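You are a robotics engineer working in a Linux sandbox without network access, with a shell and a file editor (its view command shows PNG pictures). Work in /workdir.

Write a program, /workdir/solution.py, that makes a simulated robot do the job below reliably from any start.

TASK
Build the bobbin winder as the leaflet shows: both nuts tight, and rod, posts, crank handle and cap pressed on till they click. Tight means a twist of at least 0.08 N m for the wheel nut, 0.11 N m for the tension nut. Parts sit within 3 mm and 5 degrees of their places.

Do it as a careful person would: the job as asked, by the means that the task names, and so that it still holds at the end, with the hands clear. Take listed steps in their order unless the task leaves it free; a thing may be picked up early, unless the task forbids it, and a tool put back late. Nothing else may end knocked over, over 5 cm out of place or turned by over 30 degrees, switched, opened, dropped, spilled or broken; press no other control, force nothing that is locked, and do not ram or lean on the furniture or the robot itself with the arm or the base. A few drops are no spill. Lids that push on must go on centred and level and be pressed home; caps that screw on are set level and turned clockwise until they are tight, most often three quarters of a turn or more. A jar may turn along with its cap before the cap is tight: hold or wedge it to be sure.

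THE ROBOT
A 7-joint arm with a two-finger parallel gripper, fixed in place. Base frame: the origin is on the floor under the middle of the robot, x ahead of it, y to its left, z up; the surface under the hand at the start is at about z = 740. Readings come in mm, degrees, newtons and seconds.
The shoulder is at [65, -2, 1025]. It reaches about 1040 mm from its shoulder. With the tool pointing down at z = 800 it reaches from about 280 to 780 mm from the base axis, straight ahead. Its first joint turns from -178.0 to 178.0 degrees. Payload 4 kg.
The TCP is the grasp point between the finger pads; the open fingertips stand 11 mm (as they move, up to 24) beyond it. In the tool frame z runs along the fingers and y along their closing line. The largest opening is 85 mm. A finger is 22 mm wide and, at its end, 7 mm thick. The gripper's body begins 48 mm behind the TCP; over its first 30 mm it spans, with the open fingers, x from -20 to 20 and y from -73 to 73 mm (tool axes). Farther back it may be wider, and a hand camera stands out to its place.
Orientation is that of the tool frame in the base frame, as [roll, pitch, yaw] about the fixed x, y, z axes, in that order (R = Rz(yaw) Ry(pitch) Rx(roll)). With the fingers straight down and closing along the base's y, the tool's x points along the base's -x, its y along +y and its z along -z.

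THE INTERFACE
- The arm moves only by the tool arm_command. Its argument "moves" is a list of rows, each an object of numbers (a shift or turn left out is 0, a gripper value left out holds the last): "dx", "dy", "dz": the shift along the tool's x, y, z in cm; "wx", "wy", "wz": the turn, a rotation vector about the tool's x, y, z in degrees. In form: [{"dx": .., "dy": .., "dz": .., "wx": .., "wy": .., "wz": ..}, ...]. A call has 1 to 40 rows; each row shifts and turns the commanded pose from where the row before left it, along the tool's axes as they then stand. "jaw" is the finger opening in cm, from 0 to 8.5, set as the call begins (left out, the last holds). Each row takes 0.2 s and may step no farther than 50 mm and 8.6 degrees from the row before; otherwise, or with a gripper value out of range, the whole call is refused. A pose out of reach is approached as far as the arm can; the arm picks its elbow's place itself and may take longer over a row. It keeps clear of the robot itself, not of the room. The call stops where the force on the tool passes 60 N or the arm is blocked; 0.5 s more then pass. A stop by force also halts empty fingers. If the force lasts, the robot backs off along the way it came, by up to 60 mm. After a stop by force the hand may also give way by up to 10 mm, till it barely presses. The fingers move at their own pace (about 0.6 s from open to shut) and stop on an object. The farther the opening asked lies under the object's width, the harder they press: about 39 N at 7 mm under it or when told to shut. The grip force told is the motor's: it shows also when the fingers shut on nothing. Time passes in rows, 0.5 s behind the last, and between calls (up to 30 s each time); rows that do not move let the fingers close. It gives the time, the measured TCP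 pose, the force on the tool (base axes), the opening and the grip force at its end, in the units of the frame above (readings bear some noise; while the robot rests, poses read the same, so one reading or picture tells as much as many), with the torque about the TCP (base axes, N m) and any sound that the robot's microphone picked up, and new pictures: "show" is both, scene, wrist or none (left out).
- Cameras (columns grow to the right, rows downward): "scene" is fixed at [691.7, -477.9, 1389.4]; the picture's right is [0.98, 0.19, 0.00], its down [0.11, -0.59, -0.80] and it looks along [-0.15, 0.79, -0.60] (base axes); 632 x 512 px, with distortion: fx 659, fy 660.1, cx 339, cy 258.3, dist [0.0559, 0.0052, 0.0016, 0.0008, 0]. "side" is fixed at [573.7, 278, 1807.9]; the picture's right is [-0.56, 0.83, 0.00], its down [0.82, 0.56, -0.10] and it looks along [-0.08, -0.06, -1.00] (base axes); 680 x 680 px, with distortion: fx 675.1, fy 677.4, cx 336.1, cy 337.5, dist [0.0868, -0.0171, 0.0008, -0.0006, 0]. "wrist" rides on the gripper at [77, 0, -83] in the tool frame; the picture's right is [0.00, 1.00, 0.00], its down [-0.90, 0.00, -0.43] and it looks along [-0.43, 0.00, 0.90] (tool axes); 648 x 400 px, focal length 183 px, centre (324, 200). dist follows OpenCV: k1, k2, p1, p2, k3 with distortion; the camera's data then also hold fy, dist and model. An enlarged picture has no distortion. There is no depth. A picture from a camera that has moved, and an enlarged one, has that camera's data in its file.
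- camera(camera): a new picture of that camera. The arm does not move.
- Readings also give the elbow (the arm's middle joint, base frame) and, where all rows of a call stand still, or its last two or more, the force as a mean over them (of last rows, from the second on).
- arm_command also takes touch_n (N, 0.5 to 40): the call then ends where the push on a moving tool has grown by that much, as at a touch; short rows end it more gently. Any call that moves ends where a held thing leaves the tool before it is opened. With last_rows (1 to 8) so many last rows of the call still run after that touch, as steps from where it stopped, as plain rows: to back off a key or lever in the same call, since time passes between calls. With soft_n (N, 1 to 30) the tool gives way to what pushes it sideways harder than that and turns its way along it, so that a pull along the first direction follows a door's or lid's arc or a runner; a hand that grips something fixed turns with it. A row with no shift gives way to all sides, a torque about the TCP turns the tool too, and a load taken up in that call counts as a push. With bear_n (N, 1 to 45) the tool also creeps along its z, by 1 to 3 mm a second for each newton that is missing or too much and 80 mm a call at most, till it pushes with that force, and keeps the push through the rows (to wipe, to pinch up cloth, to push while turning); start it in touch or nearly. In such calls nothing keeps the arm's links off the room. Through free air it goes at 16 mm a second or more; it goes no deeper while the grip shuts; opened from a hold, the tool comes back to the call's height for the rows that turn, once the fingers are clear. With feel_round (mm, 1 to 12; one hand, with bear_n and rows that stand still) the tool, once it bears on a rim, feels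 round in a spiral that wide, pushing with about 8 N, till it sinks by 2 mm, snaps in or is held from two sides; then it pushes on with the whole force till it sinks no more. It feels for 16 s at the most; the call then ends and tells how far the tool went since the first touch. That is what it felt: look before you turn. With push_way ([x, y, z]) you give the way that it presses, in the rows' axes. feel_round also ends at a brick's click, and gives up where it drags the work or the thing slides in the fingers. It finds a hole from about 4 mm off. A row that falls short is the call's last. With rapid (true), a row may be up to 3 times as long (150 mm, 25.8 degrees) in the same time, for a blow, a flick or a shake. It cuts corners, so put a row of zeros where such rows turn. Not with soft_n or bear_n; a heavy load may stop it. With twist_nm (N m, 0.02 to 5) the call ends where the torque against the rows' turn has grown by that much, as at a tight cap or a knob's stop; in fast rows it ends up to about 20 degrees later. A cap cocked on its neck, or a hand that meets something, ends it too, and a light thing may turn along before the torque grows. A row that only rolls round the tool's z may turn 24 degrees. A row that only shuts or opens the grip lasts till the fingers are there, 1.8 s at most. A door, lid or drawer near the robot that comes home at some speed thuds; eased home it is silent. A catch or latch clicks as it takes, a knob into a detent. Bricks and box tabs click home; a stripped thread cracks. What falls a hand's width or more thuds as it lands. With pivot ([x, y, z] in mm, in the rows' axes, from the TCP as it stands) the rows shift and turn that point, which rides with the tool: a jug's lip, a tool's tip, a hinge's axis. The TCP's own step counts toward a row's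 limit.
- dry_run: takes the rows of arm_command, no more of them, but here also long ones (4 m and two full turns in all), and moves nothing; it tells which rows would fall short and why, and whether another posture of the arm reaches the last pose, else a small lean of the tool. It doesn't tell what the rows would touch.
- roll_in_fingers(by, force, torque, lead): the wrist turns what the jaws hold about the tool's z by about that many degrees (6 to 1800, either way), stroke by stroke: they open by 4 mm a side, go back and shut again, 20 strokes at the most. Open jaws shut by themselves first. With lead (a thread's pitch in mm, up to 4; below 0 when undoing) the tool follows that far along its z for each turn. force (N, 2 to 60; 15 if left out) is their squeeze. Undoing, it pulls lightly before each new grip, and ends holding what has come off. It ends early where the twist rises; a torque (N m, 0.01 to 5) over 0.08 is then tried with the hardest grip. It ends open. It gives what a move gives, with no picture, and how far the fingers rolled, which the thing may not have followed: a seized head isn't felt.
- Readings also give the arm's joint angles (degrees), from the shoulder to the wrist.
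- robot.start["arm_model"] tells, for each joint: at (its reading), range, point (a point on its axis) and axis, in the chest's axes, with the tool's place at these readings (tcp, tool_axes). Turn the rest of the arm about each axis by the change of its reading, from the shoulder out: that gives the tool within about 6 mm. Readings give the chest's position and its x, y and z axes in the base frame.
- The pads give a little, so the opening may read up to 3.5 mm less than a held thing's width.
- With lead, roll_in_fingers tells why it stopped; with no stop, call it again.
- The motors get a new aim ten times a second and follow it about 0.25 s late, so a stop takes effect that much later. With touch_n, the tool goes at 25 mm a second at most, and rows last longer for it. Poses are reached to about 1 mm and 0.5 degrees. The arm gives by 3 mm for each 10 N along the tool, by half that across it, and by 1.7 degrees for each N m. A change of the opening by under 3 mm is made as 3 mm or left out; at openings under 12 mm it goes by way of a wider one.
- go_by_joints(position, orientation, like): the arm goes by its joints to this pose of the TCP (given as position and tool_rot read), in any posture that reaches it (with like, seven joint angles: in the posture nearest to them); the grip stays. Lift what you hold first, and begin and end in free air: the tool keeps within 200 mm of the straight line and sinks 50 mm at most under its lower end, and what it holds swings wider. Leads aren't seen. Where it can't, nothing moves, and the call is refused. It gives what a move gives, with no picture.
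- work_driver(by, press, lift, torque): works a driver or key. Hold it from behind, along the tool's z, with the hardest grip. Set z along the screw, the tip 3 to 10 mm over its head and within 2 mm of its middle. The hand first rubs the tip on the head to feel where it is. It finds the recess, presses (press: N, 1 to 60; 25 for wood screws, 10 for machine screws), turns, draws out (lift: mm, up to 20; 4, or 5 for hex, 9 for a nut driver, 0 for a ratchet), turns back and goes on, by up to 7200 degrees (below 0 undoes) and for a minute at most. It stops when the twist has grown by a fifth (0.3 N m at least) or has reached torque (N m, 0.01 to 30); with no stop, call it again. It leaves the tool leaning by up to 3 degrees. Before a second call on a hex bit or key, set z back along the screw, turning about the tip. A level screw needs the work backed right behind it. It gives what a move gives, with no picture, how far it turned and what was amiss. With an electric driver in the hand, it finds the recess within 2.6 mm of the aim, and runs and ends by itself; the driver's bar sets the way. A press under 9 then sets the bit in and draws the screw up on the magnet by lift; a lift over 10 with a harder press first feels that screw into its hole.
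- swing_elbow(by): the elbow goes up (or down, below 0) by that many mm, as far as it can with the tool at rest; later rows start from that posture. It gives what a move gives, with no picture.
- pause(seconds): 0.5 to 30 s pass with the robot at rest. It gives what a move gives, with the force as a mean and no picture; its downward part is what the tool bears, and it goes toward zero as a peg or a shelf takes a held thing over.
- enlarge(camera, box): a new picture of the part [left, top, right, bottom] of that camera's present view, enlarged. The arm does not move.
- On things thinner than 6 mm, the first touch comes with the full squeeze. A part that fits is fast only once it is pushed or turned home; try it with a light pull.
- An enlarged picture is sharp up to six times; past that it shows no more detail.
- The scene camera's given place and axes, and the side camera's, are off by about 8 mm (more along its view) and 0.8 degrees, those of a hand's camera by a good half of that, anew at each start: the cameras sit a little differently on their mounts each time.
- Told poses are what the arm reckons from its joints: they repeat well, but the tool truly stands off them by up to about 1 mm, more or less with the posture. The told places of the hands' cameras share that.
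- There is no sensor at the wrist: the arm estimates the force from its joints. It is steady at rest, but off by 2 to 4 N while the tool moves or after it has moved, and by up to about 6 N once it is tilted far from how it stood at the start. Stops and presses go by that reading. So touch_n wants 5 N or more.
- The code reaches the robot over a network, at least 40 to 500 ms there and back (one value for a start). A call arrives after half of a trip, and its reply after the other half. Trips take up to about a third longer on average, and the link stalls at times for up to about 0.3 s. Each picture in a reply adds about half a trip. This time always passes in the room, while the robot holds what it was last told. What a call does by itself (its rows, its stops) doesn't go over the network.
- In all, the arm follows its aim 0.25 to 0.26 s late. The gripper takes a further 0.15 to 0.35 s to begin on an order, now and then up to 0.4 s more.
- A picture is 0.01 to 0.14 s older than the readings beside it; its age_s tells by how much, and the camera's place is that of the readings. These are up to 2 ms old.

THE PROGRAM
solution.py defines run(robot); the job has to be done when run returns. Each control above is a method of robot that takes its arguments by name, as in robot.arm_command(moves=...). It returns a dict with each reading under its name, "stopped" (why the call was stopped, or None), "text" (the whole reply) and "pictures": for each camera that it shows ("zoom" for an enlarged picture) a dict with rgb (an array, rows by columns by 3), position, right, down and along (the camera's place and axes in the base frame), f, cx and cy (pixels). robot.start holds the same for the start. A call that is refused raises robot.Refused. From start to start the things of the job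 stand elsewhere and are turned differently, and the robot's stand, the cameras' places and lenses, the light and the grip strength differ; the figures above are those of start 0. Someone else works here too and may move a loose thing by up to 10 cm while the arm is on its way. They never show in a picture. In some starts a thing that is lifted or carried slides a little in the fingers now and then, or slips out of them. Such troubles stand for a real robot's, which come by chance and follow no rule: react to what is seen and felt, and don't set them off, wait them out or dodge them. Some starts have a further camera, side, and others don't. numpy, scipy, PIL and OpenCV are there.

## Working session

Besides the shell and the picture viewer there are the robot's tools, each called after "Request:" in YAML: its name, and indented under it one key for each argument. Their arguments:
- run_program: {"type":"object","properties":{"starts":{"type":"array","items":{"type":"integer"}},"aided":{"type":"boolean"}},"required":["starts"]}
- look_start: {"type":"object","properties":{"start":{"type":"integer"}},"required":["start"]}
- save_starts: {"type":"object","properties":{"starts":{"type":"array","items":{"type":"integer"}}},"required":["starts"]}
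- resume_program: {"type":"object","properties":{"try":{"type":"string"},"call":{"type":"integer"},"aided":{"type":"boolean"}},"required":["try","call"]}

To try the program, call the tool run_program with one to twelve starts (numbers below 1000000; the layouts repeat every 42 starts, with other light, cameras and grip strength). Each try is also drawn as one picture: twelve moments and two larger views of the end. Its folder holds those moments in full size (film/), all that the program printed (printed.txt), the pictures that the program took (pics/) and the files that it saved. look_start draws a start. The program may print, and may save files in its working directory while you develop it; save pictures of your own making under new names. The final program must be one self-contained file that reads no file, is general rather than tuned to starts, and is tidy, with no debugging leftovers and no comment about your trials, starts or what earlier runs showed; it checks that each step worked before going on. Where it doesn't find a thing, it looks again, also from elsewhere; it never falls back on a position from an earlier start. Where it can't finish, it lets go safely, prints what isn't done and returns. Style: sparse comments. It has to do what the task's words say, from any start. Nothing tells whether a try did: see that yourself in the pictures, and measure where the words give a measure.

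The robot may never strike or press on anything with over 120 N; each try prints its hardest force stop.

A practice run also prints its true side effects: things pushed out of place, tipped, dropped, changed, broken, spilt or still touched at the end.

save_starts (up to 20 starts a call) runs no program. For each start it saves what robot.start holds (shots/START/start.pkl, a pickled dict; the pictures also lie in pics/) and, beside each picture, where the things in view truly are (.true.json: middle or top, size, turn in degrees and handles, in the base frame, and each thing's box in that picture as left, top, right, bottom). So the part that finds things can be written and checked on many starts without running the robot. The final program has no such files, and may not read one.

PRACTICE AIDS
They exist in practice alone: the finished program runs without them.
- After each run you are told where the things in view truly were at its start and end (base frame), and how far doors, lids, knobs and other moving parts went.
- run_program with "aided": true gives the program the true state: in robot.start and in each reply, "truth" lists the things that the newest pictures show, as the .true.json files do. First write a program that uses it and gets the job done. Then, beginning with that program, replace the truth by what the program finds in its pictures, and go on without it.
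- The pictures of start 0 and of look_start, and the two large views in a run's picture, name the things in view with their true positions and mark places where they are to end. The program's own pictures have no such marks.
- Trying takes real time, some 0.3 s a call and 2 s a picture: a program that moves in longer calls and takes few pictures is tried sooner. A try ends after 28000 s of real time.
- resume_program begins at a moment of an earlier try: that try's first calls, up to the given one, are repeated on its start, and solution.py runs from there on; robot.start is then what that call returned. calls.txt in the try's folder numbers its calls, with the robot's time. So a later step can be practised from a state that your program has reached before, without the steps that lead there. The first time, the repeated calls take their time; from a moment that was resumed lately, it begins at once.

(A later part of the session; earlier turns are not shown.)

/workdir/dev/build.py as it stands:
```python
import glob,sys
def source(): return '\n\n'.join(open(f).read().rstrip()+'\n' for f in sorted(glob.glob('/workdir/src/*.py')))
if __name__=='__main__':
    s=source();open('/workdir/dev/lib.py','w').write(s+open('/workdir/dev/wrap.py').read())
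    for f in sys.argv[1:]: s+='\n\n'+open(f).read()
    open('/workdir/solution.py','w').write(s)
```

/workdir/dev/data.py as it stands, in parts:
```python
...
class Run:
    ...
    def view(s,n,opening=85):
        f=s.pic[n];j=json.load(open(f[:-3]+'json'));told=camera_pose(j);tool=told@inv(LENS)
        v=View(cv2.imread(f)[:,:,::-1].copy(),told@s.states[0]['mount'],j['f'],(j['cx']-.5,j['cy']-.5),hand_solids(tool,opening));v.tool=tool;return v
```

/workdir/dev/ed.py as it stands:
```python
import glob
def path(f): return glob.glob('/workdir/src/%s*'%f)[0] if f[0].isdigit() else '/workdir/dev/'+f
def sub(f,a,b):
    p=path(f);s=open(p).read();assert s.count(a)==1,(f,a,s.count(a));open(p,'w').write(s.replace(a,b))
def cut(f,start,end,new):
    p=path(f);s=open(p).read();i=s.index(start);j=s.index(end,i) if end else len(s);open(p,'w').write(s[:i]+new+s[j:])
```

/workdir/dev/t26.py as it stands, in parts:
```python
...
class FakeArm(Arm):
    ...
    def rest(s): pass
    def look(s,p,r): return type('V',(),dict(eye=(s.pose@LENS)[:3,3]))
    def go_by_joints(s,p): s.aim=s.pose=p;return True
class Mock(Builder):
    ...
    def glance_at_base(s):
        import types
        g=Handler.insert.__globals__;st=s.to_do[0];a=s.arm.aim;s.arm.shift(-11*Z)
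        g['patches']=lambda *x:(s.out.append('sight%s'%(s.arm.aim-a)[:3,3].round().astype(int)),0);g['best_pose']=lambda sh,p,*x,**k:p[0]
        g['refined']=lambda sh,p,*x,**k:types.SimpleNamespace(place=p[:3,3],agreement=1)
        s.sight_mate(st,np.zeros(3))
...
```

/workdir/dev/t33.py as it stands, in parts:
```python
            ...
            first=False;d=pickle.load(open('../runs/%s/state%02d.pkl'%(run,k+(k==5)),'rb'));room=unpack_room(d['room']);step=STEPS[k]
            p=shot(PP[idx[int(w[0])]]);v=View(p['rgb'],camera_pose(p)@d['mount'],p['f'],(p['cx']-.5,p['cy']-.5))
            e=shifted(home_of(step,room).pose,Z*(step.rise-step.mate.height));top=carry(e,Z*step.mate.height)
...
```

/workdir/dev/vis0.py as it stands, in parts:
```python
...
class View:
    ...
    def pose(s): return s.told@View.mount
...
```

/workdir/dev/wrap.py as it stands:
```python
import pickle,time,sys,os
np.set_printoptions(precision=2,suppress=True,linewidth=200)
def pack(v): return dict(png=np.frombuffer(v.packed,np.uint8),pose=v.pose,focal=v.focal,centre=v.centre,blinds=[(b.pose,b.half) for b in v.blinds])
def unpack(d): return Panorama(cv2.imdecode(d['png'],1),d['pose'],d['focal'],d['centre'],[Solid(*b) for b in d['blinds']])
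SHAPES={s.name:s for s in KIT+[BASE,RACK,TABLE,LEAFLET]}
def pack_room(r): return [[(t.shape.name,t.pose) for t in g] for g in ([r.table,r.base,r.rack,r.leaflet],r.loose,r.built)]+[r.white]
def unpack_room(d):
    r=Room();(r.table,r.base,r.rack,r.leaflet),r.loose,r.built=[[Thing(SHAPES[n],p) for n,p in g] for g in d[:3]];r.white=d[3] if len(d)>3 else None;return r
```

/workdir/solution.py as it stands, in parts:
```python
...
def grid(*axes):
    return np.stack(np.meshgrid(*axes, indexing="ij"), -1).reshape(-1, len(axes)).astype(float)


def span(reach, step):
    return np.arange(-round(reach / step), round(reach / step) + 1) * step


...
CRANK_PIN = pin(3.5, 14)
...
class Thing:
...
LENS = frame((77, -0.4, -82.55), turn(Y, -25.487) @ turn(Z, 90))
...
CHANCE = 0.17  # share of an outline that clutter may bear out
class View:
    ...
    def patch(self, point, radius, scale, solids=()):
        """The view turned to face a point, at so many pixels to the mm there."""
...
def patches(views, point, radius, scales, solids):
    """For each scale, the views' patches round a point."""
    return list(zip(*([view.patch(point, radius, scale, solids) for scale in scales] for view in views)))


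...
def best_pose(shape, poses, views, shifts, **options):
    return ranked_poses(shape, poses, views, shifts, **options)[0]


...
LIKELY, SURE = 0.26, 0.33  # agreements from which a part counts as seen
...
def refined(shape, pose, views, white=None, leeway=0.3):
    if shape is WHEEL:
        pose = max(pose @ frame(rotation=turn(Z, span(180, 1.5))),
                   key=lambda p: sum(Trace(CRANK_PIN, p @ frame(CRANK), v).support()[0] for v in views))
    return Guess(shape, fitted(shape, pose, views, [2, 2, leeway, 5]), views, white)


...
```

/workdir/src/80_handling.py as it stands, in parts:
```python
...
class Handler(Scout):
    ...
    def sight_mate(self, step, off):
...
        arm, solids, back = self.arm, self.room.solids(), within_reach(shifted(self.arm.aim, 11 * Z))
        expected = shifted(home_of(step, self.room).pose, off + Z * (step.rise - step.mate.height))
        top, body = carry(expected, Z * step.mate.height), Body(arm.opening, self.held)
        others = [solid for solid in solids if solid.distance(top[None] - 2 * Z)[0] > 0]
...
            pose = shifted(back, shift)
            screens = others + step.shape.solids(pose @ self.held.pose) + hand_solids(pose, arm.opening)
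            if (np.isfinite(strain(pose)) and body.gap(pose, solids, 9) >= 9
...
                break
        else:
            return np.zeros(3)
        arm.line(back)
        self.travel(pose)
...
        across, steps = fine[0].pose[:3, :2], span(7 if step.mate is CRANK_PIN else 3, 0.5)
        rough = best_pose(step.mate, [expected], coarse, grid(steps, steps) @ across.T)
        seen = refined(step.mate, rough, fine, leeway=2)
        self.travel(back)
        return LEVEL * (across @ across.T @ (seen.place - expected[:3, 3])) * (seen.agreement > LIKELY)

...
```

```bash
cd /workdir/dev && sed -i 's/idx\[int(w\[0\])\]/idx[max(i for i in idx if i<=int(w[0]))]/' t33.py && OMP_NUM_THREADS=1 python3 t33.py
```

```text
62 250 drive wheel [-0.43 -0.67  0.39] [-0.43 -0.67  0.39] [-0.43 -0.67  0.39] [0.03 0.04 0.4 ]
62 848 tension nut [-0.45  0.04  0.21] [-0.45  0.03  0.21] [-0.45  0.03  0.21] [-0.45  0.    0.2 ]
62 1685 metal bobbin [-0.52 -0.19  0.23] [-0.52 -0.19  0.23] [-0.52 -0.19  0.23] [-0.52 -0.2   0.22]
67 252 drive wheel [ 0.44 -0.98  0.42] [-0.25 -0.44  0.48] [-0.25 -0.44  0.48] [-0.25 -0.44  0.51]
67 843 tension disc [ 0.6  -0.13  0.27] [ 0.6  -0.13  0.27] [ 0.6  -0.13  0.27] [ 0.58 -0.95  0.28]
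67 886 tension spring [ 0.55 -0.12  0.26] [ 0.55 -0.12  0.26] [ 0.55 -0.16  0.26] [ 0.51 -0.16  0.28]
67 931 tension nut [ 0.65 -0.    0.22] [ 0.65 -0.    0.22] [ 0.65 -0.    0.22] [ 0.62 -0.04  0.22]
72 236 brass collar [ 0.14 -1.32  0.23] [-0.82 -0.93  0.35] [-0.82 -0.93  0.35] [-0.83 -0.96  0.37]
72 1067 white post [-1.61  0.18  0.25] [-1.61  0.18  0.25] [-1.61  0.18  0.25] [-1.65  0.18  0.28]
72 1673 metal bobbin [-0.4  -0.71  0.35] [-0.41 -0.7   0.35] [-0.41 -0.7   0.35] [-0.43 -0.07  0.41]
73 1342 metal bobbin [0.17 0.08 0.2 ] [0.17 0.08 0.2 ] [0.17 0.08 0.2 ] [0.17 0.05 0.23]
70 [0.39 0.39 0.39 0.4 ]
```

```bash
cd /workdir/dev && python3 - <<'E'
from ed import *
sub('80','''        coarse, fine = patches([arm.look(top, 28)], top, 26, (2, 4), screens)
        across, steps = fine[0].pose[:3, :2], span(7 if step.mate is CRANK_PIN else 3, 0.5)
        rough = best_pose(step.mate, [expected], coarse, grid(steps, steps) @ across.T)
        seen = refined(step.mate, rough, fine, leeway=2)
''','''        view = arm.look(top, 28).patch(top, 26, 4, screens)
        across, steps = view.pose[:3, :2], span(7 if step.mate is CRANK_PIN else 3, 0.5)
        rough = best_pose(step.mate, [expected], [view], grid(steps, steps) @ across.T)
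        seen = refined(step.mate, rough, [view], leeway=2)
''')
sub('80','* (seen.agreement > LIKELY)','* (seen.agreement > CHANCE)')
s=open('t26.py').read()
s=s.replace("g['patches']=lambda *x:(s.out.append('sight%s'%(s.arm.aim-a)[:3,3].round().astype(int)),0);","").replace("dict(eye=(s.pose@LENS)[:3,3]))","dict(eye=(s.pose@LENS)[:3,3],patch=lambda *a:S.out.append('sight') or Thing(None,s.pose@LENS)))")
open('t26.py','w').write(s)
E
export OMP_NUM_THREADS=1; cd ..; python3 dev/build.py; awk 'length>108 {print FNR": "length}' solution.py; grep -n "def sight_mate" -A52 solution.py; cd dev; python3 t26.py 048_start31; cp ../solution.py solution_054.py
```

```text
1842:    def sight_mate(self, step, off):
1843-        """Looks past the held part at its pin or hole; tells how much farther off that is seen."""
1844-        arm, solids, back = self.arm, self.room.solids(), within_reach(shifted(self.arm.aim, 11 * Z))
1845-        expected = shifted(home_of(step, self.room).pose, off + Z * (step.rise - step.mate.height))
1846-        top, body = carry(expected, Z * step.mate.height), Body(arm.opening, self.held)
1847-        others = [solid for solid in solids if solid.distance(top[None] - 2 * Z)[0] > 0]
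1848-        for shift in sorted(grid(span(75, 15), span(75, 15), [0, 20, 50]), key=norm):
1849-            pose = shifted(back, shift)
1850-            screens = others + step.shape.solids(pose @ self.held.pose) + hand_solids(pose, arm.opening)
1851-            if (np.isfinite(strain(pose)) and body.gap(pose, solids, 9) >= 9
1852-                    and not hidden(screens, (pose @ LENS)[:3, 3], top + circle(9, 1, 12)[0]).any()):
1853-                break
1854-        else:
1855-            return np.zeros(3)
1856-        arm.line(back)
1857-        self.travel(pose)
1858-        view = arm.look(top, 28).patch(top, 26, 4, screens)
1859-        across, steps = view.pose[:3, :2], span(7 if step.mate is CRANK_PIN else 3, 0.5)
1860-        rough = best_pose(step.mate, [expected], [view], grid(steps, steps) @ across.T)
1861-        seen = refined(step.mate, rough, [view], leeway=2)
1862-        self.travel(back)
1863-        return LEVEL * (across @ across.T @ (seen.place - expected[:3, 3])) * (seen.agreement > CHANCE)
1864-
1865-    def insert(self, step, plan):
1866-        """Lowers the held part on to its pin or into its hole, trying round about if it meets the rim."""
1867-        arm, (like, opening, drop), short = self.arm, plan.leave, SHORT_OF_HOME[step.finish]
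1868-        depth, misses, off = 16 if step.mate is AXLE else 8.5, 0, np.zeros(3)
1869-        self.travel(within_reach(shifted(like, Z * (step.rise - short - drop + 16))))
1870-        self.glance_at_base()
1871-        for _ in range(27):
1872-            self.regauge()
1873-            pose = self.aim_for(home_of(step, self.room), like)
1874-            end = self.least_height(pose, np.arange(short + drop, step.rise - 3, 0.5), opening)
1875-            aside = off + turn(Z, bearing(like[:3, 0])) @ PECKS[max(misses - 1, 0)]
1876-            pose = shifted(pose, aside - GIVE * outward(like[:3, 3]))
1877-            self.lower(shifted(pose, Z * (step.rise + 3)), 4, 8)
1878-            if not arm.stopped:
1879-                arm.rest()
1880-                arm.aim = between(arm.aim, arm.pose, count=2)[0]
1881-            push = 0 if end > short else 2.5 if step.finish else 0.7
1882-            high = self.lower(shifted(pose, Z * (end - push)), 1.2, 7) + end - push
1883-            if high < max(end + 2.2, step.rise - depth) and high < step.rise - 2.2:
1884-                break
1885-            arm.line(shifted(pose, Z * (max(high, step.rise) + 5)), 5)
1886-            misses = 0 if self.gauge_by_touch(high - step.rise + 0.4) else misses + 1
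1887-            off += self.sight_mate(step, off)
1888-        else:
1889-            raise Setback(f"the {step.shape.name} would not go on")
1890-        if high > end + 2:
1891-            self.lower(shifted(pose, Z * end), 1.2, 12)
1892-        self.ease()
1893-        self.let_go(opening)
1894-
collar 2.1(12>12) sight | collar 1.0(0>0) sight | wheel 2.1(31>31) sight | spindle 0.5(0>0) sight | nut 1.2(12>12) sight lean16 | handle crank22 5.9(24>24) 3.1(53>37) sight lean16 | disc 0.7(0>0) sight | disc 1.6(0>0 d3) sight | spring 1.3(12>12) sight | nut 0.5(0>0) sight roll | post 4.0(37>53) sight lean0 | post 0.1(0>0) sight lean0 | rod 0.1(0>0) sight lean0 | seat 2.7(31>31) sight | spool 2.9(53>53) sight | cap 0.6(0>0) sight lean0 | bobbin 0.7(0>0) sight | bobbin 0.7(0>0) sight | bobbin 0.8(0>0) sight | end crank12 | 
```

Request:
run_program:
  starts: [85,90,92,95,101,105]

```text
start 85: the program ran to its end; ended at 1872 s after 1092 calls; force stops 0; side effects: none; picture: runs/054_start85/film.png
truly, at the start (base frame, mm): winder base middle [251.0, -392.0, 775.0], turned -135.0 degrees; brass collar middle [186.0, -320.0, 745.0], turned -150.0 degrees; brass collar middle [141.0, -237.0, 745.0], turned 177.0 degrees; drive wheel middle [24.0, -547.0, 753.0], turned 173.0 degrees; tyred spindle middle [549.0, -346.0, 764.0], turned -12.0 degrees; tension disc middle [371.0, -109.0, 766.0], turned -135.0 degrees; tension disc middle [329.0, -150.0, 766.0], turned -135.0 degrees; tension spring middle [216.0, -215.0, 748.0], turned 164.0 degrees; spool seat middle [280.0, -556.0, 744.0], turned -74.0 degrees; large spool middle [154.0, -657.0, 769.0], turned -26.0 degrees; metal bobbin middle [380.0, -23.0, 745.0], turned -10.0 degrees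; metal bobbin middle [194.0, -246.0, 745.0], turned -18.0 degrees; metal bobbin middle [659.0, -263.0, 745.0], turned 177.0 degrees; wheel nut middle [610.0, -320.0, 746.0], turned -84.0 degrees; crank handle middle [218.0, -784.0, 748.0], turned -137.0 degrees; tension nut middle [419.0, -417.0, 746.0], turned 109.0 degrees
truly, at the end (base frame, mm): winder base middle [251.0, -392.0, 775.0], turned -135.0 degrees; brass collar middle [192.0, -463.0, 767.0], turned 127.0 degrees; brass collar middle [235.0, -419.0, 767.0], turned 127.0 degrees; drive wheel middle [192.0, -463.0, 785.0], turned -134.0 degrees; tyred spindle middle [235.0, -419.0, 796.0], turned 155.0 degrees; tension disc middle [265.0, -319.0, 777.0], turned 128.0 degrees; tension disc middle [265.0, -318.0, 772.0], turned 128.0 degrees; tension spring middle [264.0, -320.0, 788.0], turned 122.0 degrees; spool seat middle [352.0, -341.0, 773.0], turned 129.0 degrees; large spool middle [353.0, -341.0, 806.0], turned -162.0 degrees; metal bobbin middle [235.0, -420.0, 813.0], turned -107.0 degrees; metal bobbin middle [319.0, -389.0, 767.0], turned -78.0 degrees; metal bobbin middle [292.0, -422.0, 767.0], turned -163.0 degrees; wheel nut middle [191.0, -463.0, 806.0], turned 141.0 degrees; crank handle middle [165.0, -491.0, 800.0], turned 178.0 degrees; tension nut middle [265.0, -319.0, 802.0], turned -38.0 degrees
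Setback: the tyred spindle has slipped out.
The bobbin winder is built; 5 clicks were heard.

start 90: the program ran to its end; ended at 1929 s after 892 calls; force stops 0; side effects: none; picture: runs/054_start90/film.png
truly, at the start (base frame, mm): winder base middle [455.0, -150.0, 775.0], turned -90.0 degrees; brass collar middle [345.0, 205.0, 761.0], turned -48.0 degrees; brass collar middle [419.0, 116.0, 761.0], turned -80.0 degrees; drive wheel middle [395.0, -400.0, 753.0], turned -154.0 degrees; tyred spindle middle [622.0, 192.0, 764.0], turned 28.0 degrees; tension disc middle [339.0, 135.0, 766.0], turned -90.0 degrees; tension disc middle [339.0, 77.0, 766.0], turned -90.0 degrees; tension spring middle [277.0, -1.0, 748.0], turned -11.0 degrees; spool seat middle [491.0, -512.0, 744.0], turned -15.0 degrees; large spool middle [330.0, -180.0, 769.0], turned -102.0 degrees; metal bobbin middle [589.0, -201.0, 745.0], turned 60.0 degrees; metal bobbin middle [587.0, -91.0, 745.0], turned -174.0 degrees; metal bobbin middle [347.0, -95.0, 745.0], turned 32.0 degrees; wheel nut middle [568.0, 13.0, 746.0], turned 16.0 degrees; crank handle middle [542.0, -422.0, 748.0], turned -163.0 degrees; tension nut middle [285.0, 208.0, 746.0], turned -83.0 degrees
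truly, at the end (base frame, mm): winder base middle [455.0, -150.0, 775.0], turned -90.0 degrees; brass collar middle [463.0, -180.0, 767.0], turned -107.0 degrees; brass collar middle [463.0, -242.0, 767.0], turned -171.0 degrees; drive wheel middle [463.0, -241.0, 785.0], turned -91.0 degrees; tyred spindle middle [463.0, -180.0, 796.0], turned -61.0 degrees; tension disc middle [413.0, -88.0, 777.0], turned 172.0 degrees; tension disc middle [413.0, -88.0, 772.0], turned 171.0 degrees; tension spring middle [413.0, -88.0, 788.0], turned -77.0 degrees; spool seat middle [491.0, -42.0, 773.0], turned -164.0 degrees; large spool middle [491.0, -41.0, 806.0], turned -141.0 degrees; metal bobbin middle [505.0, -142.0, 767.0], turned 127.0 degrees; metal bobbin middle [501.0, -100.0, 767.0], turned 95.0 degrees; metal bobbin middle [462.0, -180.0, 813.0], turned -29.0 degrees; wheel nut middle [463.0, -242.0, 806.0], turned -171.0 degrees; crank handle middle [462.0, -280.0, 800.0], turned -112.0 degrees; tension nut middle [413.0, -88.0, 802.0], turned 155.0 degrees
The bobbin winder is built; 5 clicks were heard.

start 92: the program ran to its end; ended at 2181 s after 1085 calls; force stops 0; side effects: none; picture: runs/054_start92/film.png
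truly, at the start (base frame, mm): winder base middle [502.0, 200.0, 775.0], turned -37.0 degrees; brass collar middle [399.0, 410.0, 761.0], turned 12.0 degrees; brass collar middle [393.0, 540.0, 761.0], turned -119.0 degrees; drive wheel middle [860.0, 98.0, 753.0], turned 164.0 degrees; tyred spindle middle [296.0, 474.0, 780.0], turned -136.0 degrees; tension disc middle [250.0, 371.0, 766.0], turned -45.0 degrees; tension disc middle [291.0, 330.0, 766.0], turned -45.0 degrees; tension spring middle [240.0, 276.0, 748.0], turned 107.0 degrees; spool seat middle [722.0, -49.0, 744.0], turned -98.0 degrees; large spool middle [737.0, 157.0, 769.0], turned 68.0 degrees; metal bobbin middle [510.0, 450.0, 745.0], turned -128.0 degrees; metal bobbin middle [165.0, 433.0, 745.0], turned -21.0 degrees; metal bobbin middle [560.0, 372.0, 745.0], turned -156.0 degrees; wheel nut middle [244.0, 436.0, 762.0], turned -17.0 degrees; crank handle middle [698.0, 52.0, 748.0], turned 148.0 degrees; tension nut middle [419.0, 629.0, 746.0], turned -163.0 degrees
truly, at the end (base frame, mm): winder base middle [502.0, 200.0, 775.0], turned -37.0 degrees; brass collar middle [581.0, 152.0, 767.0], turned -24.0 degrees; brass collar middle [532.0, 188.0, 767.0], turned 107.0 degrees; drive wheel middle [581.0, 152.0, 785.0], turned -36.0 degrees; tyred spindle middle [532.0, 189.0, 796.0], turned -173.0 degrees; tension disc middle [428.0, 203.0, 777.0], turned -81.0 degrees; tension disc middle [428.0, 203.0, 772.0], turned -67.0 degrees; tension spring middle [427.0, 203.0, 788.0], turned 47.0 degrees; spool seat middle [437.0, 293.0, 773.0], turned 135.0 degrees; large spool middle [437.0, 293.0, 806.0], turned 20.0 degrees; metal bobbin middle [526.0, 244.0, 767.0], turned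 22.0 degrees; metal bobbin middle [532.0, 188.0, 813.0], turned -163.0 degrees; metal bobbin middle [490.0, 266.0, 767.0], turned 168.0 degrees; wheel nut middle [581.0, 151.0, 806.0], turned -53.0 degrees; crank handle middle [613.0, 129.0, 800.0], turned -72.0 degrees; tension nut middle [428.0, 203.0, 802.0], turned 107.0 degrees
Setback: stopped in row 9: the held thing left the tool; the commanded pose is now the measured one.
The bobbin winder is built; 5 clicks were heard.

start 95: the program ran to its end; ended at 1888 s after 953 calls; force stops 0; side effects: none; picture: runs/054_start95/film.png
truly, at the start (base frame, mm): winder base middle [482.0, 227.0, 775.0], turned 75.0 degrees; brass collar middle [126.0, 351.0, 745.0], turned 56.0 degrees; brass collar middle [129.0, 454.0, 745.0], turned -12.0 degrees; drive wheel middle [614.0, 35.0, 753.0], turned -159.0 degrees; tyred spindle middle [270.0, 360.0, 780.0], turned -48.0 degrees; tension disc middle [187.0, 373.0, 766.0], turned -49.0 degrees; tension disc middle [226.0, 329.0, 766.0], turned -49.0 degrees; tension spring middle [231.0, 227.0, 748.0], turned -90.0 degrees; spool seat middle [769.0, 73.0, 744.0], turned -67.0 degrees; large spool middle [756.0, 221.0, 769.0], turned -57.0 degrees; metal bobbin middle [448.0, 462.0, 745.0], turned 160.0 degrees; metal bobbin middle [150.0, 305.0, 745.0], turned -34.0 degrees; metal bobbin middle [366.0, 347.0, 745.0], turned 75.0 degrees; wheel nut middle [100.0, 400.0, 746.0], turned -97.0 degrees; crank handle middle [675.0, -84.0, 748.0], turned 172.0 degrees; tension nut middle [370.0, 446.0, 762.0], turned -154.0 degrees
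truly, at the end (base frame, mm): winder base middle [483.0, 227.0, 775.0], turned 75.0 degrees; brass collar middle [499.0, 317.0, 767.0], turned 112.0 degrees; brass collar middle [482.0, 258.0, 767.0], turned -50.0 degrees; drive wheel middle [499.0, 317.0, 785.0], turned 74.0 degrees; tyred spindle middle [483.0, 258.0, 796.0], turned 18.0 degrees; tension disc middle [507.0, 156.0, 777.0], turned -22.0 degrees; tension disc middle [507.0, 155.0, 772.0], turned -23.0 degrees; tension spring middle [507.0, 155.0, 788.0], turned -53.0 degrees; spool seat middle [420.0, 132.0, 773.0], turned 166.0 degrees; large spool middle [420.0, 132.0, 806.0], turned 34.0 degrees; metal bobbin middle [432.0, 232.0, 767.0], turned -129.0 degrees; metal bobbin middle [482.0, 257.0, 813.0], turned -23.0 degrees; metal bobbin middle [425.0, 190.0, 767.0], turned 69.0 degrees; wheel nut middle [499.0, 317.0, 806.0], turned -29.0 degrees; crank handle middle [509.0, 355.0, 800.0], turned 158.0 degrees; tension nut middle [507.0, 156.0, 802.0], turned -98.0 degrees
The bobbin winder is built; 5 clicks were heard.

start 101: the program ran to its end; ended at 2195 s after 1267 calls; force stops 0; side effects: none; picture: runs/054_start101/film.png
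truly, at the start (base frame, mm): winder base middle [411.0, -283.0, 775.0], turned -97.0 degrees; brass collar middle [563.0, -136.0, 745.0], turned 30.0 degrees; brass collar middle [524.0, -43.0, 761.0], turned -111.0 degrees; drive wheel middle [476.0, -594.0, 753.0], turned 140.0 degrees; tyred spindle middle [512.0, 140.0, 764.0], turned -11.0 degrees; tension disc middle [339.0, 35.0, 766.0], turned -90.0 degrees; tension disc middle [339.0, -23.0, 766.0], turned -90.0 degrees; tension spring middle [388.0, -65.0, 748.0], turned 36.0 degrees; spool seat middle [356.0, -509.0, 744.0], turned -9.0 degrees; large spool middle [723.0, -548.0, 769.0], turned -151.0 degrees; metal bobbin middle [614.0, 56.0, 752.0], turned -89.0 degrees; metal bobbin middle [461.0, 153.0, 745.0], turned 5.0 degrees; metal bobbin middle [464.0, -1.0, 761.0], turned -122.0 degrees; wheel nut middle [321.0, 111.0, 762.0], turned 143.0 degrees; crank handle middle [564.0, -482.0, 748.0], turned 71.0 degrees; tension nut middle [400.0, 140.0, 750.0], turned 171.0 degrees
truly, at the end (base frame, mm): winder base middle [411.0, -283.0, 775.0], turned -97.0 degrees; brass collar middle [408.0, -376.0, 767.0], turned -69.0 degrees; brass collar middle [416.0, -315.0, 767.0], turned 157.0 degrees; drive wheel middle [407.0, -375.0, 785.0], turned -96.0 degrees; tyred spindle middle [415.0, -314.0, 796.0], turned -2.0 degrees; tension disc middle [378.0, -216.0, 777.0], turned 178.0 degrees; tension disc middle [378.0, -216.0, 772.0], turned -164.0 degrees; tension spring middle [378.0, -216.0, 788.0], turned 34.0 degrees; spool seat middle [461.0, -181.0, 773.0], turned -139.0 degrees; large spool middle [461.0, -181.0, 806.0], turned -157.0 degrees; metal bobbin middle [462.0, -282.0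, 767.0], turned 143.0 degrees; metal bobbin middle [415.0, -314.0, 813.0], turned -122.0 degrees; metal bobbin middle [464.0, -239.0, 767.0], turned 157.0 degrees; wheel nut middle [407.0, -376.0, 806.0], turned 33.0 degrees; crank handle middle [403.0, -414.0, 800.0], turned -149.0 degrees; tension nut middle [378.0, -217.0, 802.0], turned -28.0 degrees
Setback: the drive wheel is not where it was.
Setback: stopped in row 10: the held thing left the tool; the commanded pose is now the measured one.
The bobbin winder is built; 5 clicks were heard.

start 105: the program ran to its end; ended at 1790 s after 938 calls; force stops 0; side effects: none; picture: runs/054_start105/film.png
truly, at the start (base frame, mm): winder base middle [441.0, 291.0, 775.0], turned -43.0 degrees; brass collar middle [293.0, 509.0, 761.0], turned 69.0 degrees; brass collar middle [518.0, 404.0, 745.0], turned -97.0 degrees; drive wheel middle [645.0, 45.0, 753.0], turned -126.0 degrees; tyred spindle middle [216.0, 410.0, 780.0], turned -38.0 degrees; tension disc middle [144.0, 406.0, 766.0], turned -45.0 degrees; tension disc middle [185.0, 365.0, 766.0], turned -45.0 degrees; tension spring middle [72.0, 375.0, 748.0], turned 104.0 degrees; spool seat middle [498.0, 43.0, 744.0], turned -153.0 degrees; large spool middle [376.0, 119.0, 769.0], turned 1.0 degrees; metal bobbin middle [338.0, 202.0, 745.0], turned 156.0 degrees; metal bobbin middle [292.0, 649.0, 752.0], turned 133.0 degrees; metal bobbin middle [376.0, 642.0, 745.0], turned 128.0 degrees; wheel nut middle [364.0, 582.0, 746.0], turned 136.0 degrees; crank handle middle [582.0, -55.0, 748.0], turned -152.0 degrees; tension nut middle [327.0, 453.0, 746.0], turned -107.0 degrees
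truly, at the end (base frame, mm): winder base middle [441.0, 291.0, 775.0], turned -43.0 degrees; brass collar middle [469.0, 276.0, 767.0], turned 11.0 degrees; brass collar middle [513.0, 234.0, 767.0], turned -156.0 degrees; drive wheel middle [513.0, 234.0, 785.0], turned -43.0 degrees; tyred spindle middle [469.0, 276.0, 796.0], turned -97.0 degrees; tension disc middle [367.0, 304.0, 777.0], turned -68.0 degrees; tension disc middle [367.0, 303.0, 772.0], turned -66.0 degrees; tension spring middle [366.0, 303.0, 788.0], turned -52.0 degrees; spool seat middle [387.0, 391.0, 773.0], turned 143.0 degrees; large spool middle [386.0, 391.0, 806.0], turned -59.0 degrees; metal bobbin middle [437.0, 359.0, 767.0], turned 113.0 degrees; metal bobbin middle [468.0, 276.0, 813.0], turned -28.0 degrees; metal bobbin middle [470.0, 333.0, 767.0], turned 23.0 degrees; wheel nut middle [513.0, 234.0, 806.0], turned 48.0 degrees; crank handle middle [542.0, 208.0, 800.0], turned 118.0 degrees; tension nut middle [367.0, 303.0, 802.0], turned 41.0 degrees
The bobbin winder is built; 5 clicks were heard.
```

```bash
cd /workdir; cat dev/ends.py; python3 dev/ends.py 054; cd dev;  OMP_NUM_THREADS=1 python3 t30.py $(cd ../runs; ls -d 054*)
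```

```text
# montage of the end views of a run: crop of the scene picture round the green base + the wrist view
import sys,glob,cv2,numpy as np
rows=[]
for d in sorted(glob.glob('/workdir/runs/%s_start*'%sys.argv[1])):
    im=cv2.imread(sorted(glob.glob(d+'/film/*.png'))[-1]);f=im.astype(float)+8
    m=((f[...,1]/f[...,2]>1.2)&(f[...,1]>f[...,0]*1.03)&(f[...,1]>35)).astype('uint8');m=cv2.morphologyEx(m,cv2.MORPH_OPEN,np.ones((5,5)));m=cv2.dilate(m,np.ones((15,15)))
    n,l,st,c=cv2.connectedComponentsWithStats(m);k=1+st[1:,4].argmax();x,y=st[k,0]+st[k,2]/2,st[k,1]+st[k,3]/2-12
    a=cv2.resize(cv2.getRectSubPix(im,(210,150),(x,y)),(630,450),interpolation=cv2.INTER_CUBIC);a=np.clip(a*(225/np.percentile(a,97)),0,255).astype('uint8')
    cv2.putText(a,d.split('/')[-1],(5,20),0,.6,(0,0,255),2);rows.append(a)
while len(rows)%2: rows.append(rows[0]*0)
cv2.imwrite('/workdir/dev/m.png',np.vstack([np.hstack(rows[i:i+2]) for i in range(0,len(rows),2)]))
054_start101 0 0 0 0 0 0 0 0 0 0 0 0 0 0 0 0 0 0 0
054_start105 0 0 0 0 0 0 0 0 0 0 0 0 0 0 0 0 0 0 0
054_start85 0 0 0 0 0 0 0 0 0 0 0 0 0 0 0 0 0 0 0
054_start90 0 0 0 0 0 0 0 0 0 0 0 0 0 0 0 0 0 0 0
054_start92 0 0 0 0 0 0 0 0 0 0 0 0 0 0 0 0 0 0 0
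054_start95 0 0 0 0 0 0 0 0 0 0 0 0 0 0 0 0 0 0 0
```

View /workdir/dev/m.png

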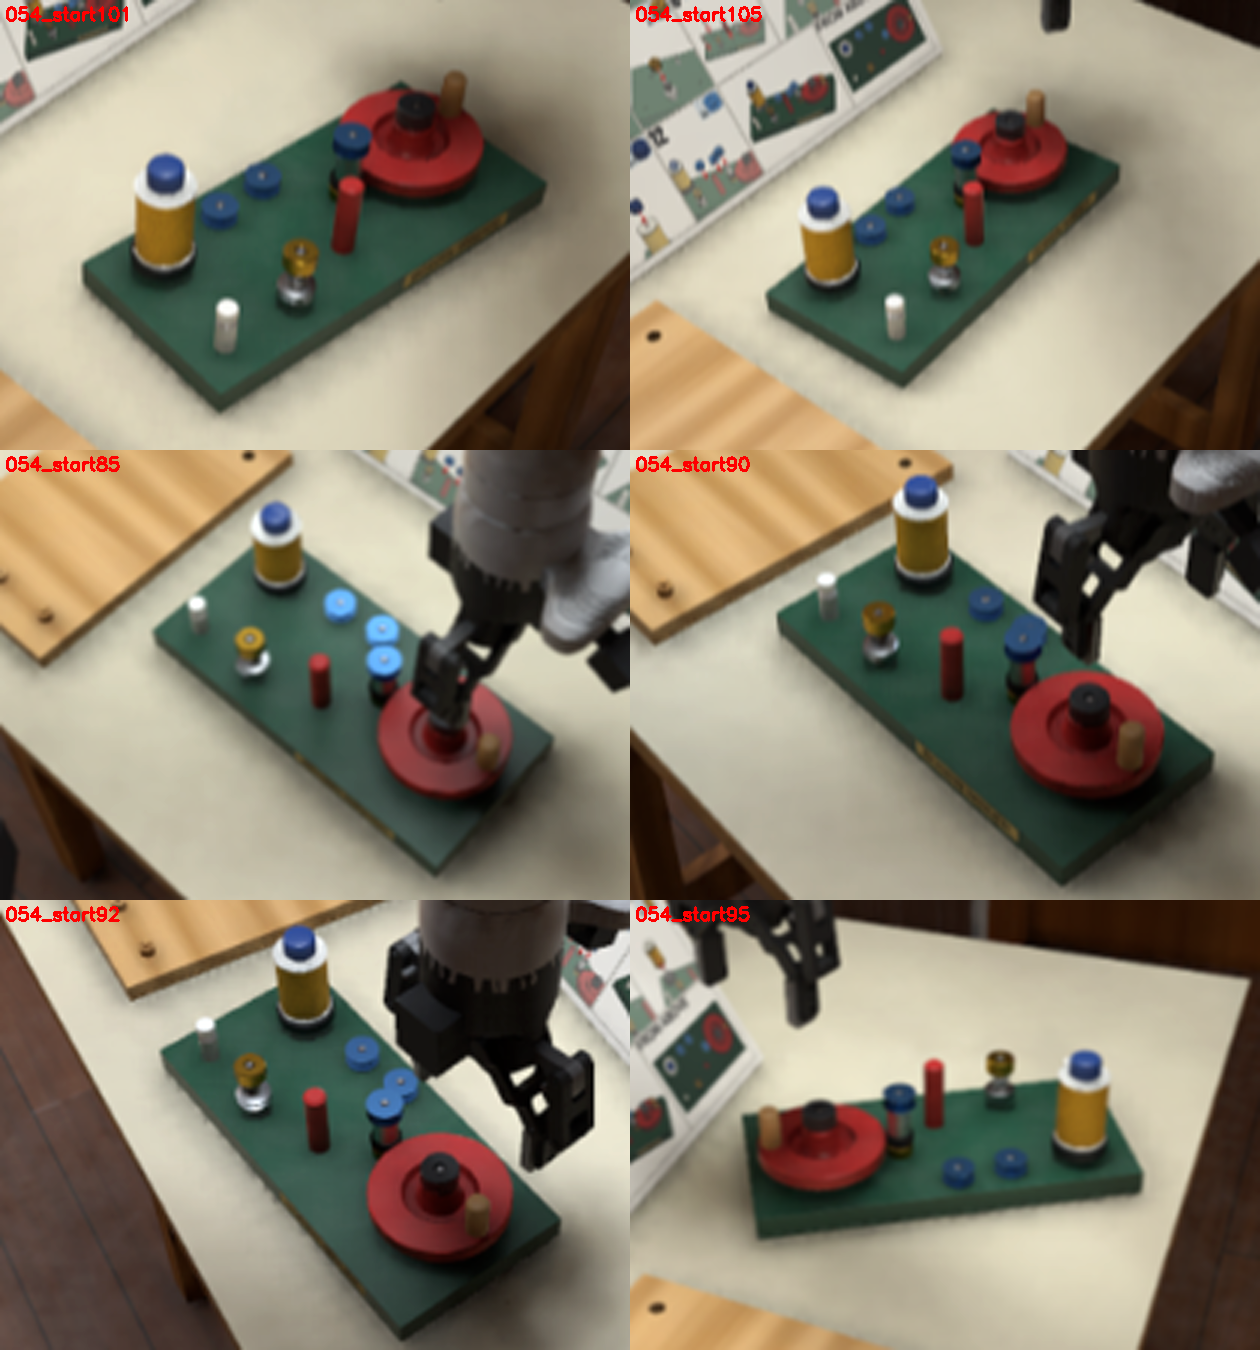

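Request:
run_program:
  starts: [72,86,87,94,98,115]

```text
start 72: the program ran to its end; ended at 2508 s after 1368 calls; force stops 0; side effects: none; picture: runs/055_start72/film.png
truly, at the start (base frame, mm): winder base middle [533.0, 165.0, 775.0], turned -50.0 degrees; brass collar middle [170.0, 282.0, 745.0], turned 175.0 degrees; brass collar middle [421.0, 351.0, 761.0], turned 67.0 degrees; drive wheel middle [779.0, -41.0, 753.0], turned -138.0 degrees; tyred spindle middle [428.0, 569.0, 764.0], turned 42.0 degrees; tension disc middle [250.0, 300.0, 766.0], turned -45.0 degrees; tension disc middle [291.0, 259.0, 766.0], turned -45.0 degrees; tension spring middle [221.0, 228.0, 748.0], turned -63.0 degrees; spool seat middle [652.0, -7.0, 744.0], turned -39.0 degrees; large spool middle [582.0, -82.0, 769.0], turned -164.0 degrees; metal bobbin middle [332.0, 515.0, 753.0], turned -77.0 degrees; metal bobbin middle [547.0, 328.0, 745.0], turned -107.0 degrees; metal bobbin middle [327.0, 228.0, 745.0], turned 49.0 degrees; wheel nut middle [204.0, 391.0, 753.0], turned -146.0 degrees; crank handle middle [705.0, -108.0, 748.0], turned 53.0 degrees; tension nut middle [226.0, 444.0, 746.0], turned 99.0 degrees
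truly, at the end (base frame, mm): winder base middle [533.0, 165.0, 775.0], turned -50.0 degrees; brass collar middle [559.0, 147.0, 767.0], turned 63.0 degrees; brass collar middle [599.0, 100.0, 767.0], turned 19.0 degrees; drive wheel middle [599.0, 100.0, 785.0], turned -54.0 degrees; tyred spindle middle [559.0, 147.0, 796.0], turned -8.0 degrees; tension disc middle [461.0, 184.0, 777.0], turned -147.0 degrees; tension disc middle [461.0, 185.0, 772.0], turned -147.0 degrees; tension spring middle [461.0, 186.0, 788.0], turned -163.0 degrees; spool seat middle [491.0, 270.0, 773.0], turned 28.0 degrees; large spool middle [491.0, 271.0, 806.0], turned 143.0 degrees; metal bobbin middle [559.0, 146.0, 813.0], turned -74.0 degrees; metal bobbin middle [536.0, 233.0, 767.0], turned -149.0 degrees; metal bobbin middle [567.0, 203.0, 767.0], turned -179.0 degrees; wheel nut middle [599.0, 100.0, 806.0], turned 32.0 degrees; crank handle middle [622.0, 68.0, 800.0], turned 87.0 degrees; tension nut middle [461.0, 185.0, 802.0], turned -79.0 degrees
The bobbin winder is built; 5 clicks were heard.

start 86: the program ran to its end; ended at 2088 s after 1141 calls; force stops 0; side effects: none; picture: runs/055_start86/film.png
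truly, at the start (base frame, mm): winder base middle [591.0, 266.0, 775.0], turned 158.0 degrees; brass collar middle [305.0, 316.0, 745.0], turned 38.0 degrees; brass collar middle [280.0, 482.0, 745.0], turned 31.0 degrees; drive wheel middle [932.0, 125.0, 753.0], turned -91.0 degrees; tyred spindle middle [395.0, 215.0, 764.0], turned 25.0 degrees; tension disc middle [321.0, 371.0, 766.0], turned -45.0 degrees; tension disc middle [362.0, 330.0, 766.0], turned -45.0 degrees; tension spring middle [195.0, 387.0, 748.0], turned 96.0 degrees; spool seat middle [749.0, 102.0, 744.0], turned 12.0 degrees; large spool middle [857.0, 207.0, 769.0], turned 47.0 degrees; metal bobbin middle [497.0, 94.0, 745.0], turned -14.0 degrees; metal bobbin middle [568.0, 558.0, 745.0], turned -114.0 degrees; metal bobbin middle [491.0, 593.0, 745.0], turned -153.0 degrees; wheel nut middle [436.0, 387.0, 762.0], turned -91.0 degrees; crank handle middle [797.0, 44.0, 748.0], turned 85.0 degrees; tension nut middle [252.0, 379.0, 746.0], turned -119.0 degrees
truly, at the end (base frame, mm): winder base middle [591.0, 266.0, 775.0], turned 158.0 degrees; brass collar middle [503.0, 293.0, 767.0], turned -34.0 degrees; brass collar middle [560.0, 270.0, 767.0], turned 38.0 degrees; drive wheel middle [503.0, 293.0, 785.0], turned 157.0 degrees; tyred spindle middle [560.0, 270.0, 796.0], turned -19.0 degrees; tension disc middle [664.0, 282.0, 777.0], turned -48.0 degrees; tension disc middle [664.0, 282.0, 772.0], turned -119.0 degrees; tension spring middle [664.0, 281.0, 788.0], turned 51.0 degrees; spool seat middle [678.0, 192.0, 773.0], turned 37.0 degrees; large spool middle [678.0, 192.0, 806.0], turned 0.0 degrees; metal bobbin middle [620.0, 205.0, 767.0], turned -51.0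 degrees; metal bobbin middle [580.0, 216.0, 767.0], turned 150.0 degrees; metal bobbin middle [560.0, 270.0, 813.0], turned 140.0 degrees; wheel nut middle [503.0, 293.0, 806.0], turned -137.0 degrees; crank handle middle [467.0, 308.0, 800.0], turned -164.0 degrees; tension nut middle [664.0, 282.0, 802.0], turned 155.0 degrees
Setback: the drive wheel is not where it was.
The bobbin winder is built; 5 clicks were heard.

start 87: the program ran to its end; ended at 1964 s after 936 calls; force stops 0; side effects: none; picture: runs/055_start87/film.png
truly, at the start (base frame, mm): winder base middle [542.0, -177.0, 775.0], turned 96.0 degrees; brass collar middle [450.0, 35.0, 745.0], turned -57.0 degrees; brass collar middle [347.0, -31.0, 745.0], turned 51.0 degrees; drive wheel middle [349.0, -306.0, 753.0], turned -120.0 degrees; tyred spindle middle [438.0, 167.0, 780.0], turned -152.0 degrees; tension disc middle [345.0, 213.0, 766.0], turned -91.0 degrees; tension disc middle [344.0, 155.0, 766.0], turned -91.0 degrees; tension spring middle [597.0, 205.0, 764.0], turned -179.0 degrees; spool seat middle [483.0, -440.0, 744.0], turned 59.0 degrees; large spool middle [360.0, -185.0, 769.0], turned 161.0 degrees; metal bobbin middle [304.0, 60.0, 745.0], turned 100.0 degrees; metal bobbin middle [604.0, 75.0, 745.0], turned -80.0 degrees; metal bobbin middle [413.0, 255.0, 761.0], turned 65.0 degrees; wheel nut middle [663.0, 213.0, 746.0], turned -46.0 degrees; crank handle middle [406.0, -475.0, 748.0], turned -150.0 degrees; tension nut middle [518.0, 105.0, 750.0], turned 1.0 degrees
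truly, at the end (base frame, mm): winder base middle [542.0, -177.0, 775.0], turned 96.0 degrees; brass collar middle [524.0, -86.0, 767.0], turned -161.0 degrees; brass collar middle [530.0, -148.0, 767.0], turned -23.0 degrees; drive wheel middle [524.0, -86.0, 785.0], turned 98.0 degrees; tyred spindle middle [530.0, -148.0, 796.0], turned 104.0 degrees; tension disc middle [590.0, -233.0, 777.0], turned 141.0 degrees; tension disc middle [590.0, -234.0, 772.0], turned 96.0 degrees; tension spring middle [590.0, -233.0, 788.0], turned -23.0 degrees; spool seat middle [518.0, -288.0, 773.0], turned -116.0 degrees; large spool middle [517.0, -288.0, 806.0], turned -6.0 degrees; metal bobbin middle [493.0, -190.0, 767.0], turned 143.0 degrees; metal bobbin middle [502.0, -231.0, 767.0], turned 174.0 degrees; metal bobbin middle [530.0, -148.0, 813.0], turned -69.0 degrees; wheel nut middle [524.0, -86.0, 806.0], turned -159.0 degrees; crank handle middle [519.0, -48.0, 800.0], turned 66.0 degrees; tension nut middle [590.0, -234.0, 802.0], turned 105.0 degrees
The bobbin winder is built; 5 clicks were heard.

start 94: the program ran to its end; ended at 1745 s after 883 calls; force stops 0; side effects: none; picture: runs/055_start94/film.png
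truly, at the start (base frame, mm): winder base middle [499.0, 216.0, 775.0], turned -45.0 degrees; brass collar middle [537.0, 358.0, 745.0], turned -143.0 degrees; brass collar middle [591.0, 337.0, 745.0], turned 42.0 degrees; drive wheel middle [652.0, 31.0, 753.0], turned -48.0 degrees; tyred spindle middle [451.0, 385.0, 750.0], turned -121.0 degrees; tension disc middle [215.0, 335.0, 766.0], turned -45.0 degrees; tension disc middle [256.0, 294.0, 766.0], turned -45.0 degrees; tension spring middle [221.0, 229.0, 748.0], turned 176.0 degrees; spool seat middle [501.0, -53.0, 744.0], turned -89.0 degrees; large spool middle [777.0, 109.0, 769.0], turned 173.0 degrees; metal bobbin middle [641.0, 298.0, 745.0], turned 82.0 degrees; metal bobbin middle [518.0, 393.0, 745.0], turned 157.0 degrees; metal bobbin middle [295.0, 169.0, 745.0], turned -83.0 degrees; wheel nut middle [388.0, 368.0, 746.0], turned -48.0 degrees; crank handle middle [718.0, 152.0, 748.0], turned -140.0 degrees; tension nut middle [392.0, 156.0, 746.0], turned 0.0 degrees
truly, at the end (base frame, mm): winder base middle [498.0, 216.0, 775.0], turned -45.0 degrees; brass collar middle [525.0, 200.0, 767.0], turned 69.0 degrees; brass collar middle [570.0, 156.0, 767.0], turned -24.0 degrees; drive wheel middle [569.0, 157.0, 785.0], turned -44.0 degrees; tyred spindle middle [525.0, 200.0, 796.0], turned -30.0 degrees; tension disc middle [425.0, 229.0, 777.0], turned -83.0 degrees; tension disc middle [424.0, 229.0, 772.0], turned -157.0 degrees; tension spring middle [424.0, 230.0, 788.0], turned 77.0 degrees; spool seat middle [447.0, 317.0, 773.0], turned 135.0 degrees; large spool middle [447.0, 317.0, 806.0], turned 119.0 degrees; metal bobbin middle [528.0, 256.0, 767.0], turned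 23.0 degrees; metal bobbin middle [495.0, 283.0, 767.0], turned 98.0 degrees; metal bobbin middle [525.0, 200.0, 813.0], turned -158.0 degrees; wheel nut middle [569.0, 156.0, 806.0], turned 132.0 degrees; crank handle middle [597.0, 129.0, 800.0], turned -89.0 degrees; tension nut middle [425.0, 230.0, 802.0], turned -90.0 degrees
The bobbin winder is built; 5 clicks were heard.

start 98: the program ran to its end; ended at 1978 s after 1051 calls; force stops 0; side effects: none; picture: runs/055_start98/film.png
truly, at the start (base frame, mm): winder base middle [469.0, -195.0, 775.0], turned -80.0 degrees; brass collar middle [638.0, 107.0, 745.0], turned 117.0 degrees; brass collar middle [598.0, 189.0, 745.0], turned -120.0 degrees; drive wheel middle [433.0, -458.0, 753.0], turned -82.0 degrees; tyred spindle middle [494.0, 188.0, 764.0], turned 41.0 degrees; tension disc middle [339.0, 85.0, 766.0], turned -90.0 degrees; tension disc middle [339.0, 27.0, 766.0], turned -90.0 degrees; tension spring middle [403.0, 199.0, 748.0], turned 155.0 degrees; spool seat middle [558.0, -411.0, 744.0], turned -51.0 degrees; large spool middle [602.0, -491.0, 769.0], turned 167.0 degrees; metal bobbin middle [401.0, 17.0, 761.0], turned -76.0 degrees; metal bobbin middle [329.0, -32.0, 745.0], turned 116.0 degrees; metal bobbin middle [280.0, 77.0, 745.0], turned 10.0 degrees; wheel nut middle [323.0, 134.0, 762.0], turned -34.0 degrees; crank handle middle [302.0, -454.0, 748.0], turned -19.0 degrees; tension nut middle [614.0, -83.0, 746.0], turned 78.0 degrees
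truly, at the end (base frame, mm): winder base middle [469.0, -195.0, 775.0], turned -80.0 degrees; brass collar middle [493.0, -284.0, 767.0], turned 37.0 degrees; brass collar middle [482.0, -223.0, 767.0], turned -102.0 degrees; drive wheel middle [493.0, -284.0, 785.0], turned -78.0 degrees; tyred spindle middle [482.0, -223.0, 796.0], turned 58.0 degrees; tension disc middle [418.0, -141.0, 777.0], turned -175.0 degrees; tension disc middle [418.0, -140.0, 772.0], turned -163.0 degrees; tension spring middle [418.0, -141.0, 788.0], turned -23.0 degrees; spool seat middle [486.0, -82.0, 773.0], turned 169.0 degrees; large spool middle [487.0, -83.0, 806.0], turned 155.0 degrees; metal bobbin middle [506.0, -138.0, 767.0], turned -111.0 degrees; metal bobbin middle [517.0, -178.0, 767.0], turned 41.0 degrees; metal bobbin middle [482.0, -223.0, 813.0], turned 62.0 degrees; wheel nut middle [493.0, -284.0, 806.0], turned -133.0 degrees; crank handle middle [501.0, -322.0, 800.0], turned -110.0 degrees; tension nut middle [418.0, -141.0, 802.0], turned 30.0 degrees
Setback: the metal bobbin is not where it was.
The bobbin winder is built; 5 clicks were heard.

start 115: the program ran to its end; ended at 1864 s after 1032 calls; force stops 0; side effects: none; picture: runs/055_start115/film.png
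truly, at the start (base frame, mm): winder base middle [650.0, 305.0, 775.0], turned 0.0 degrees; brass collar middle [256.0, 368.0, 745.0], turned 46.0 degrees; brass collar middle [475.0, 201.0, 745.0], turned 29.0 degrees; drive wheel middle [890.0, 200.0, 753.0], turned -95.0 degrees; tyred spindle middle [426.0, 148.0, 764.0], turned -105.0 degrees; tension disc middle [375.0, 193.0, 766.0], turned 1.0 degrees; tension disc middle [433.0, 194.0, 766.0], turned 1.0 degrees; tension spring middle [278.0, 172.0, 748.0], turned -45.0 degrees; spool seat middle [720.0, 169.0, 744.0], turned 62.0 degrees; large spool middle [918.0, 378.0, 769.0], turned 141.0 degrees; metal bobbin middle [636.0, 136.0, 745.0], turned 86.0 degrees; metal bobbin middle [497.0, 464.0, 745.0], turned -167.0 degrees; metal bobbin middle [573.0, 134.0, 745.0], turned 83.0 degrees; wheel nut middle [549.0, 201.0, 746.0], turned -180.0 degrees; crank handle middle [729.0, 414.0, 748.0], turned 31.0 degrees; tension nut middle [322.0, 488.0, 746.0], turned 117.0 degrees
truly, at the end (base frame, mm): winder base middle [650.0, 304.0, 775.0], turned 0.0 degrees; brass collar middle [742.0, 312.0, 767.0], turned -178.0 degrees; drive wheel middle [742.0, 312.0, 785.0], turned 2.0 degrees; tyred spindle middle [680.0, 312.0, 796.0], turned -8.0 degrees; tension disc middle [588.0, 262.0, 777.0], turned -16.0 degrees; tension disc middle [589.0, 262.0, 772.0], turned -12.0 degrees; tension spring middle [587.0, 263.0, 788.0], turned -31.0 degrees; spool seat middle [542.0, 340.0, 773.0], turned 17.0 degrees; large spool middle [542.0, 341.0, 806.0], turned 47.0 degrees; metal bobbin middle [642.0, 354.0, 767.0], turned 38.0 degrees; metal bobbin middle [600.0, 350.0, 767.0], turned -167.0 degrees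; metal bobbin middle [681.0, 313.0, 813.0], turned 98.0 degrees; wheel nut middle [742.0, 312.0, 806.0], turned 90.0 degrees; crank handle middle [781.0, 314.0, 800.0], turned 159.0 degrees; tension nut middle [588.0, 263.0, 802.0], turned 1.0 degrees; spool rod middle [542.0, 341.0, 798.0], turned 0.0 degrees
The bobbin winder is built; 5 clicks were heard.
```

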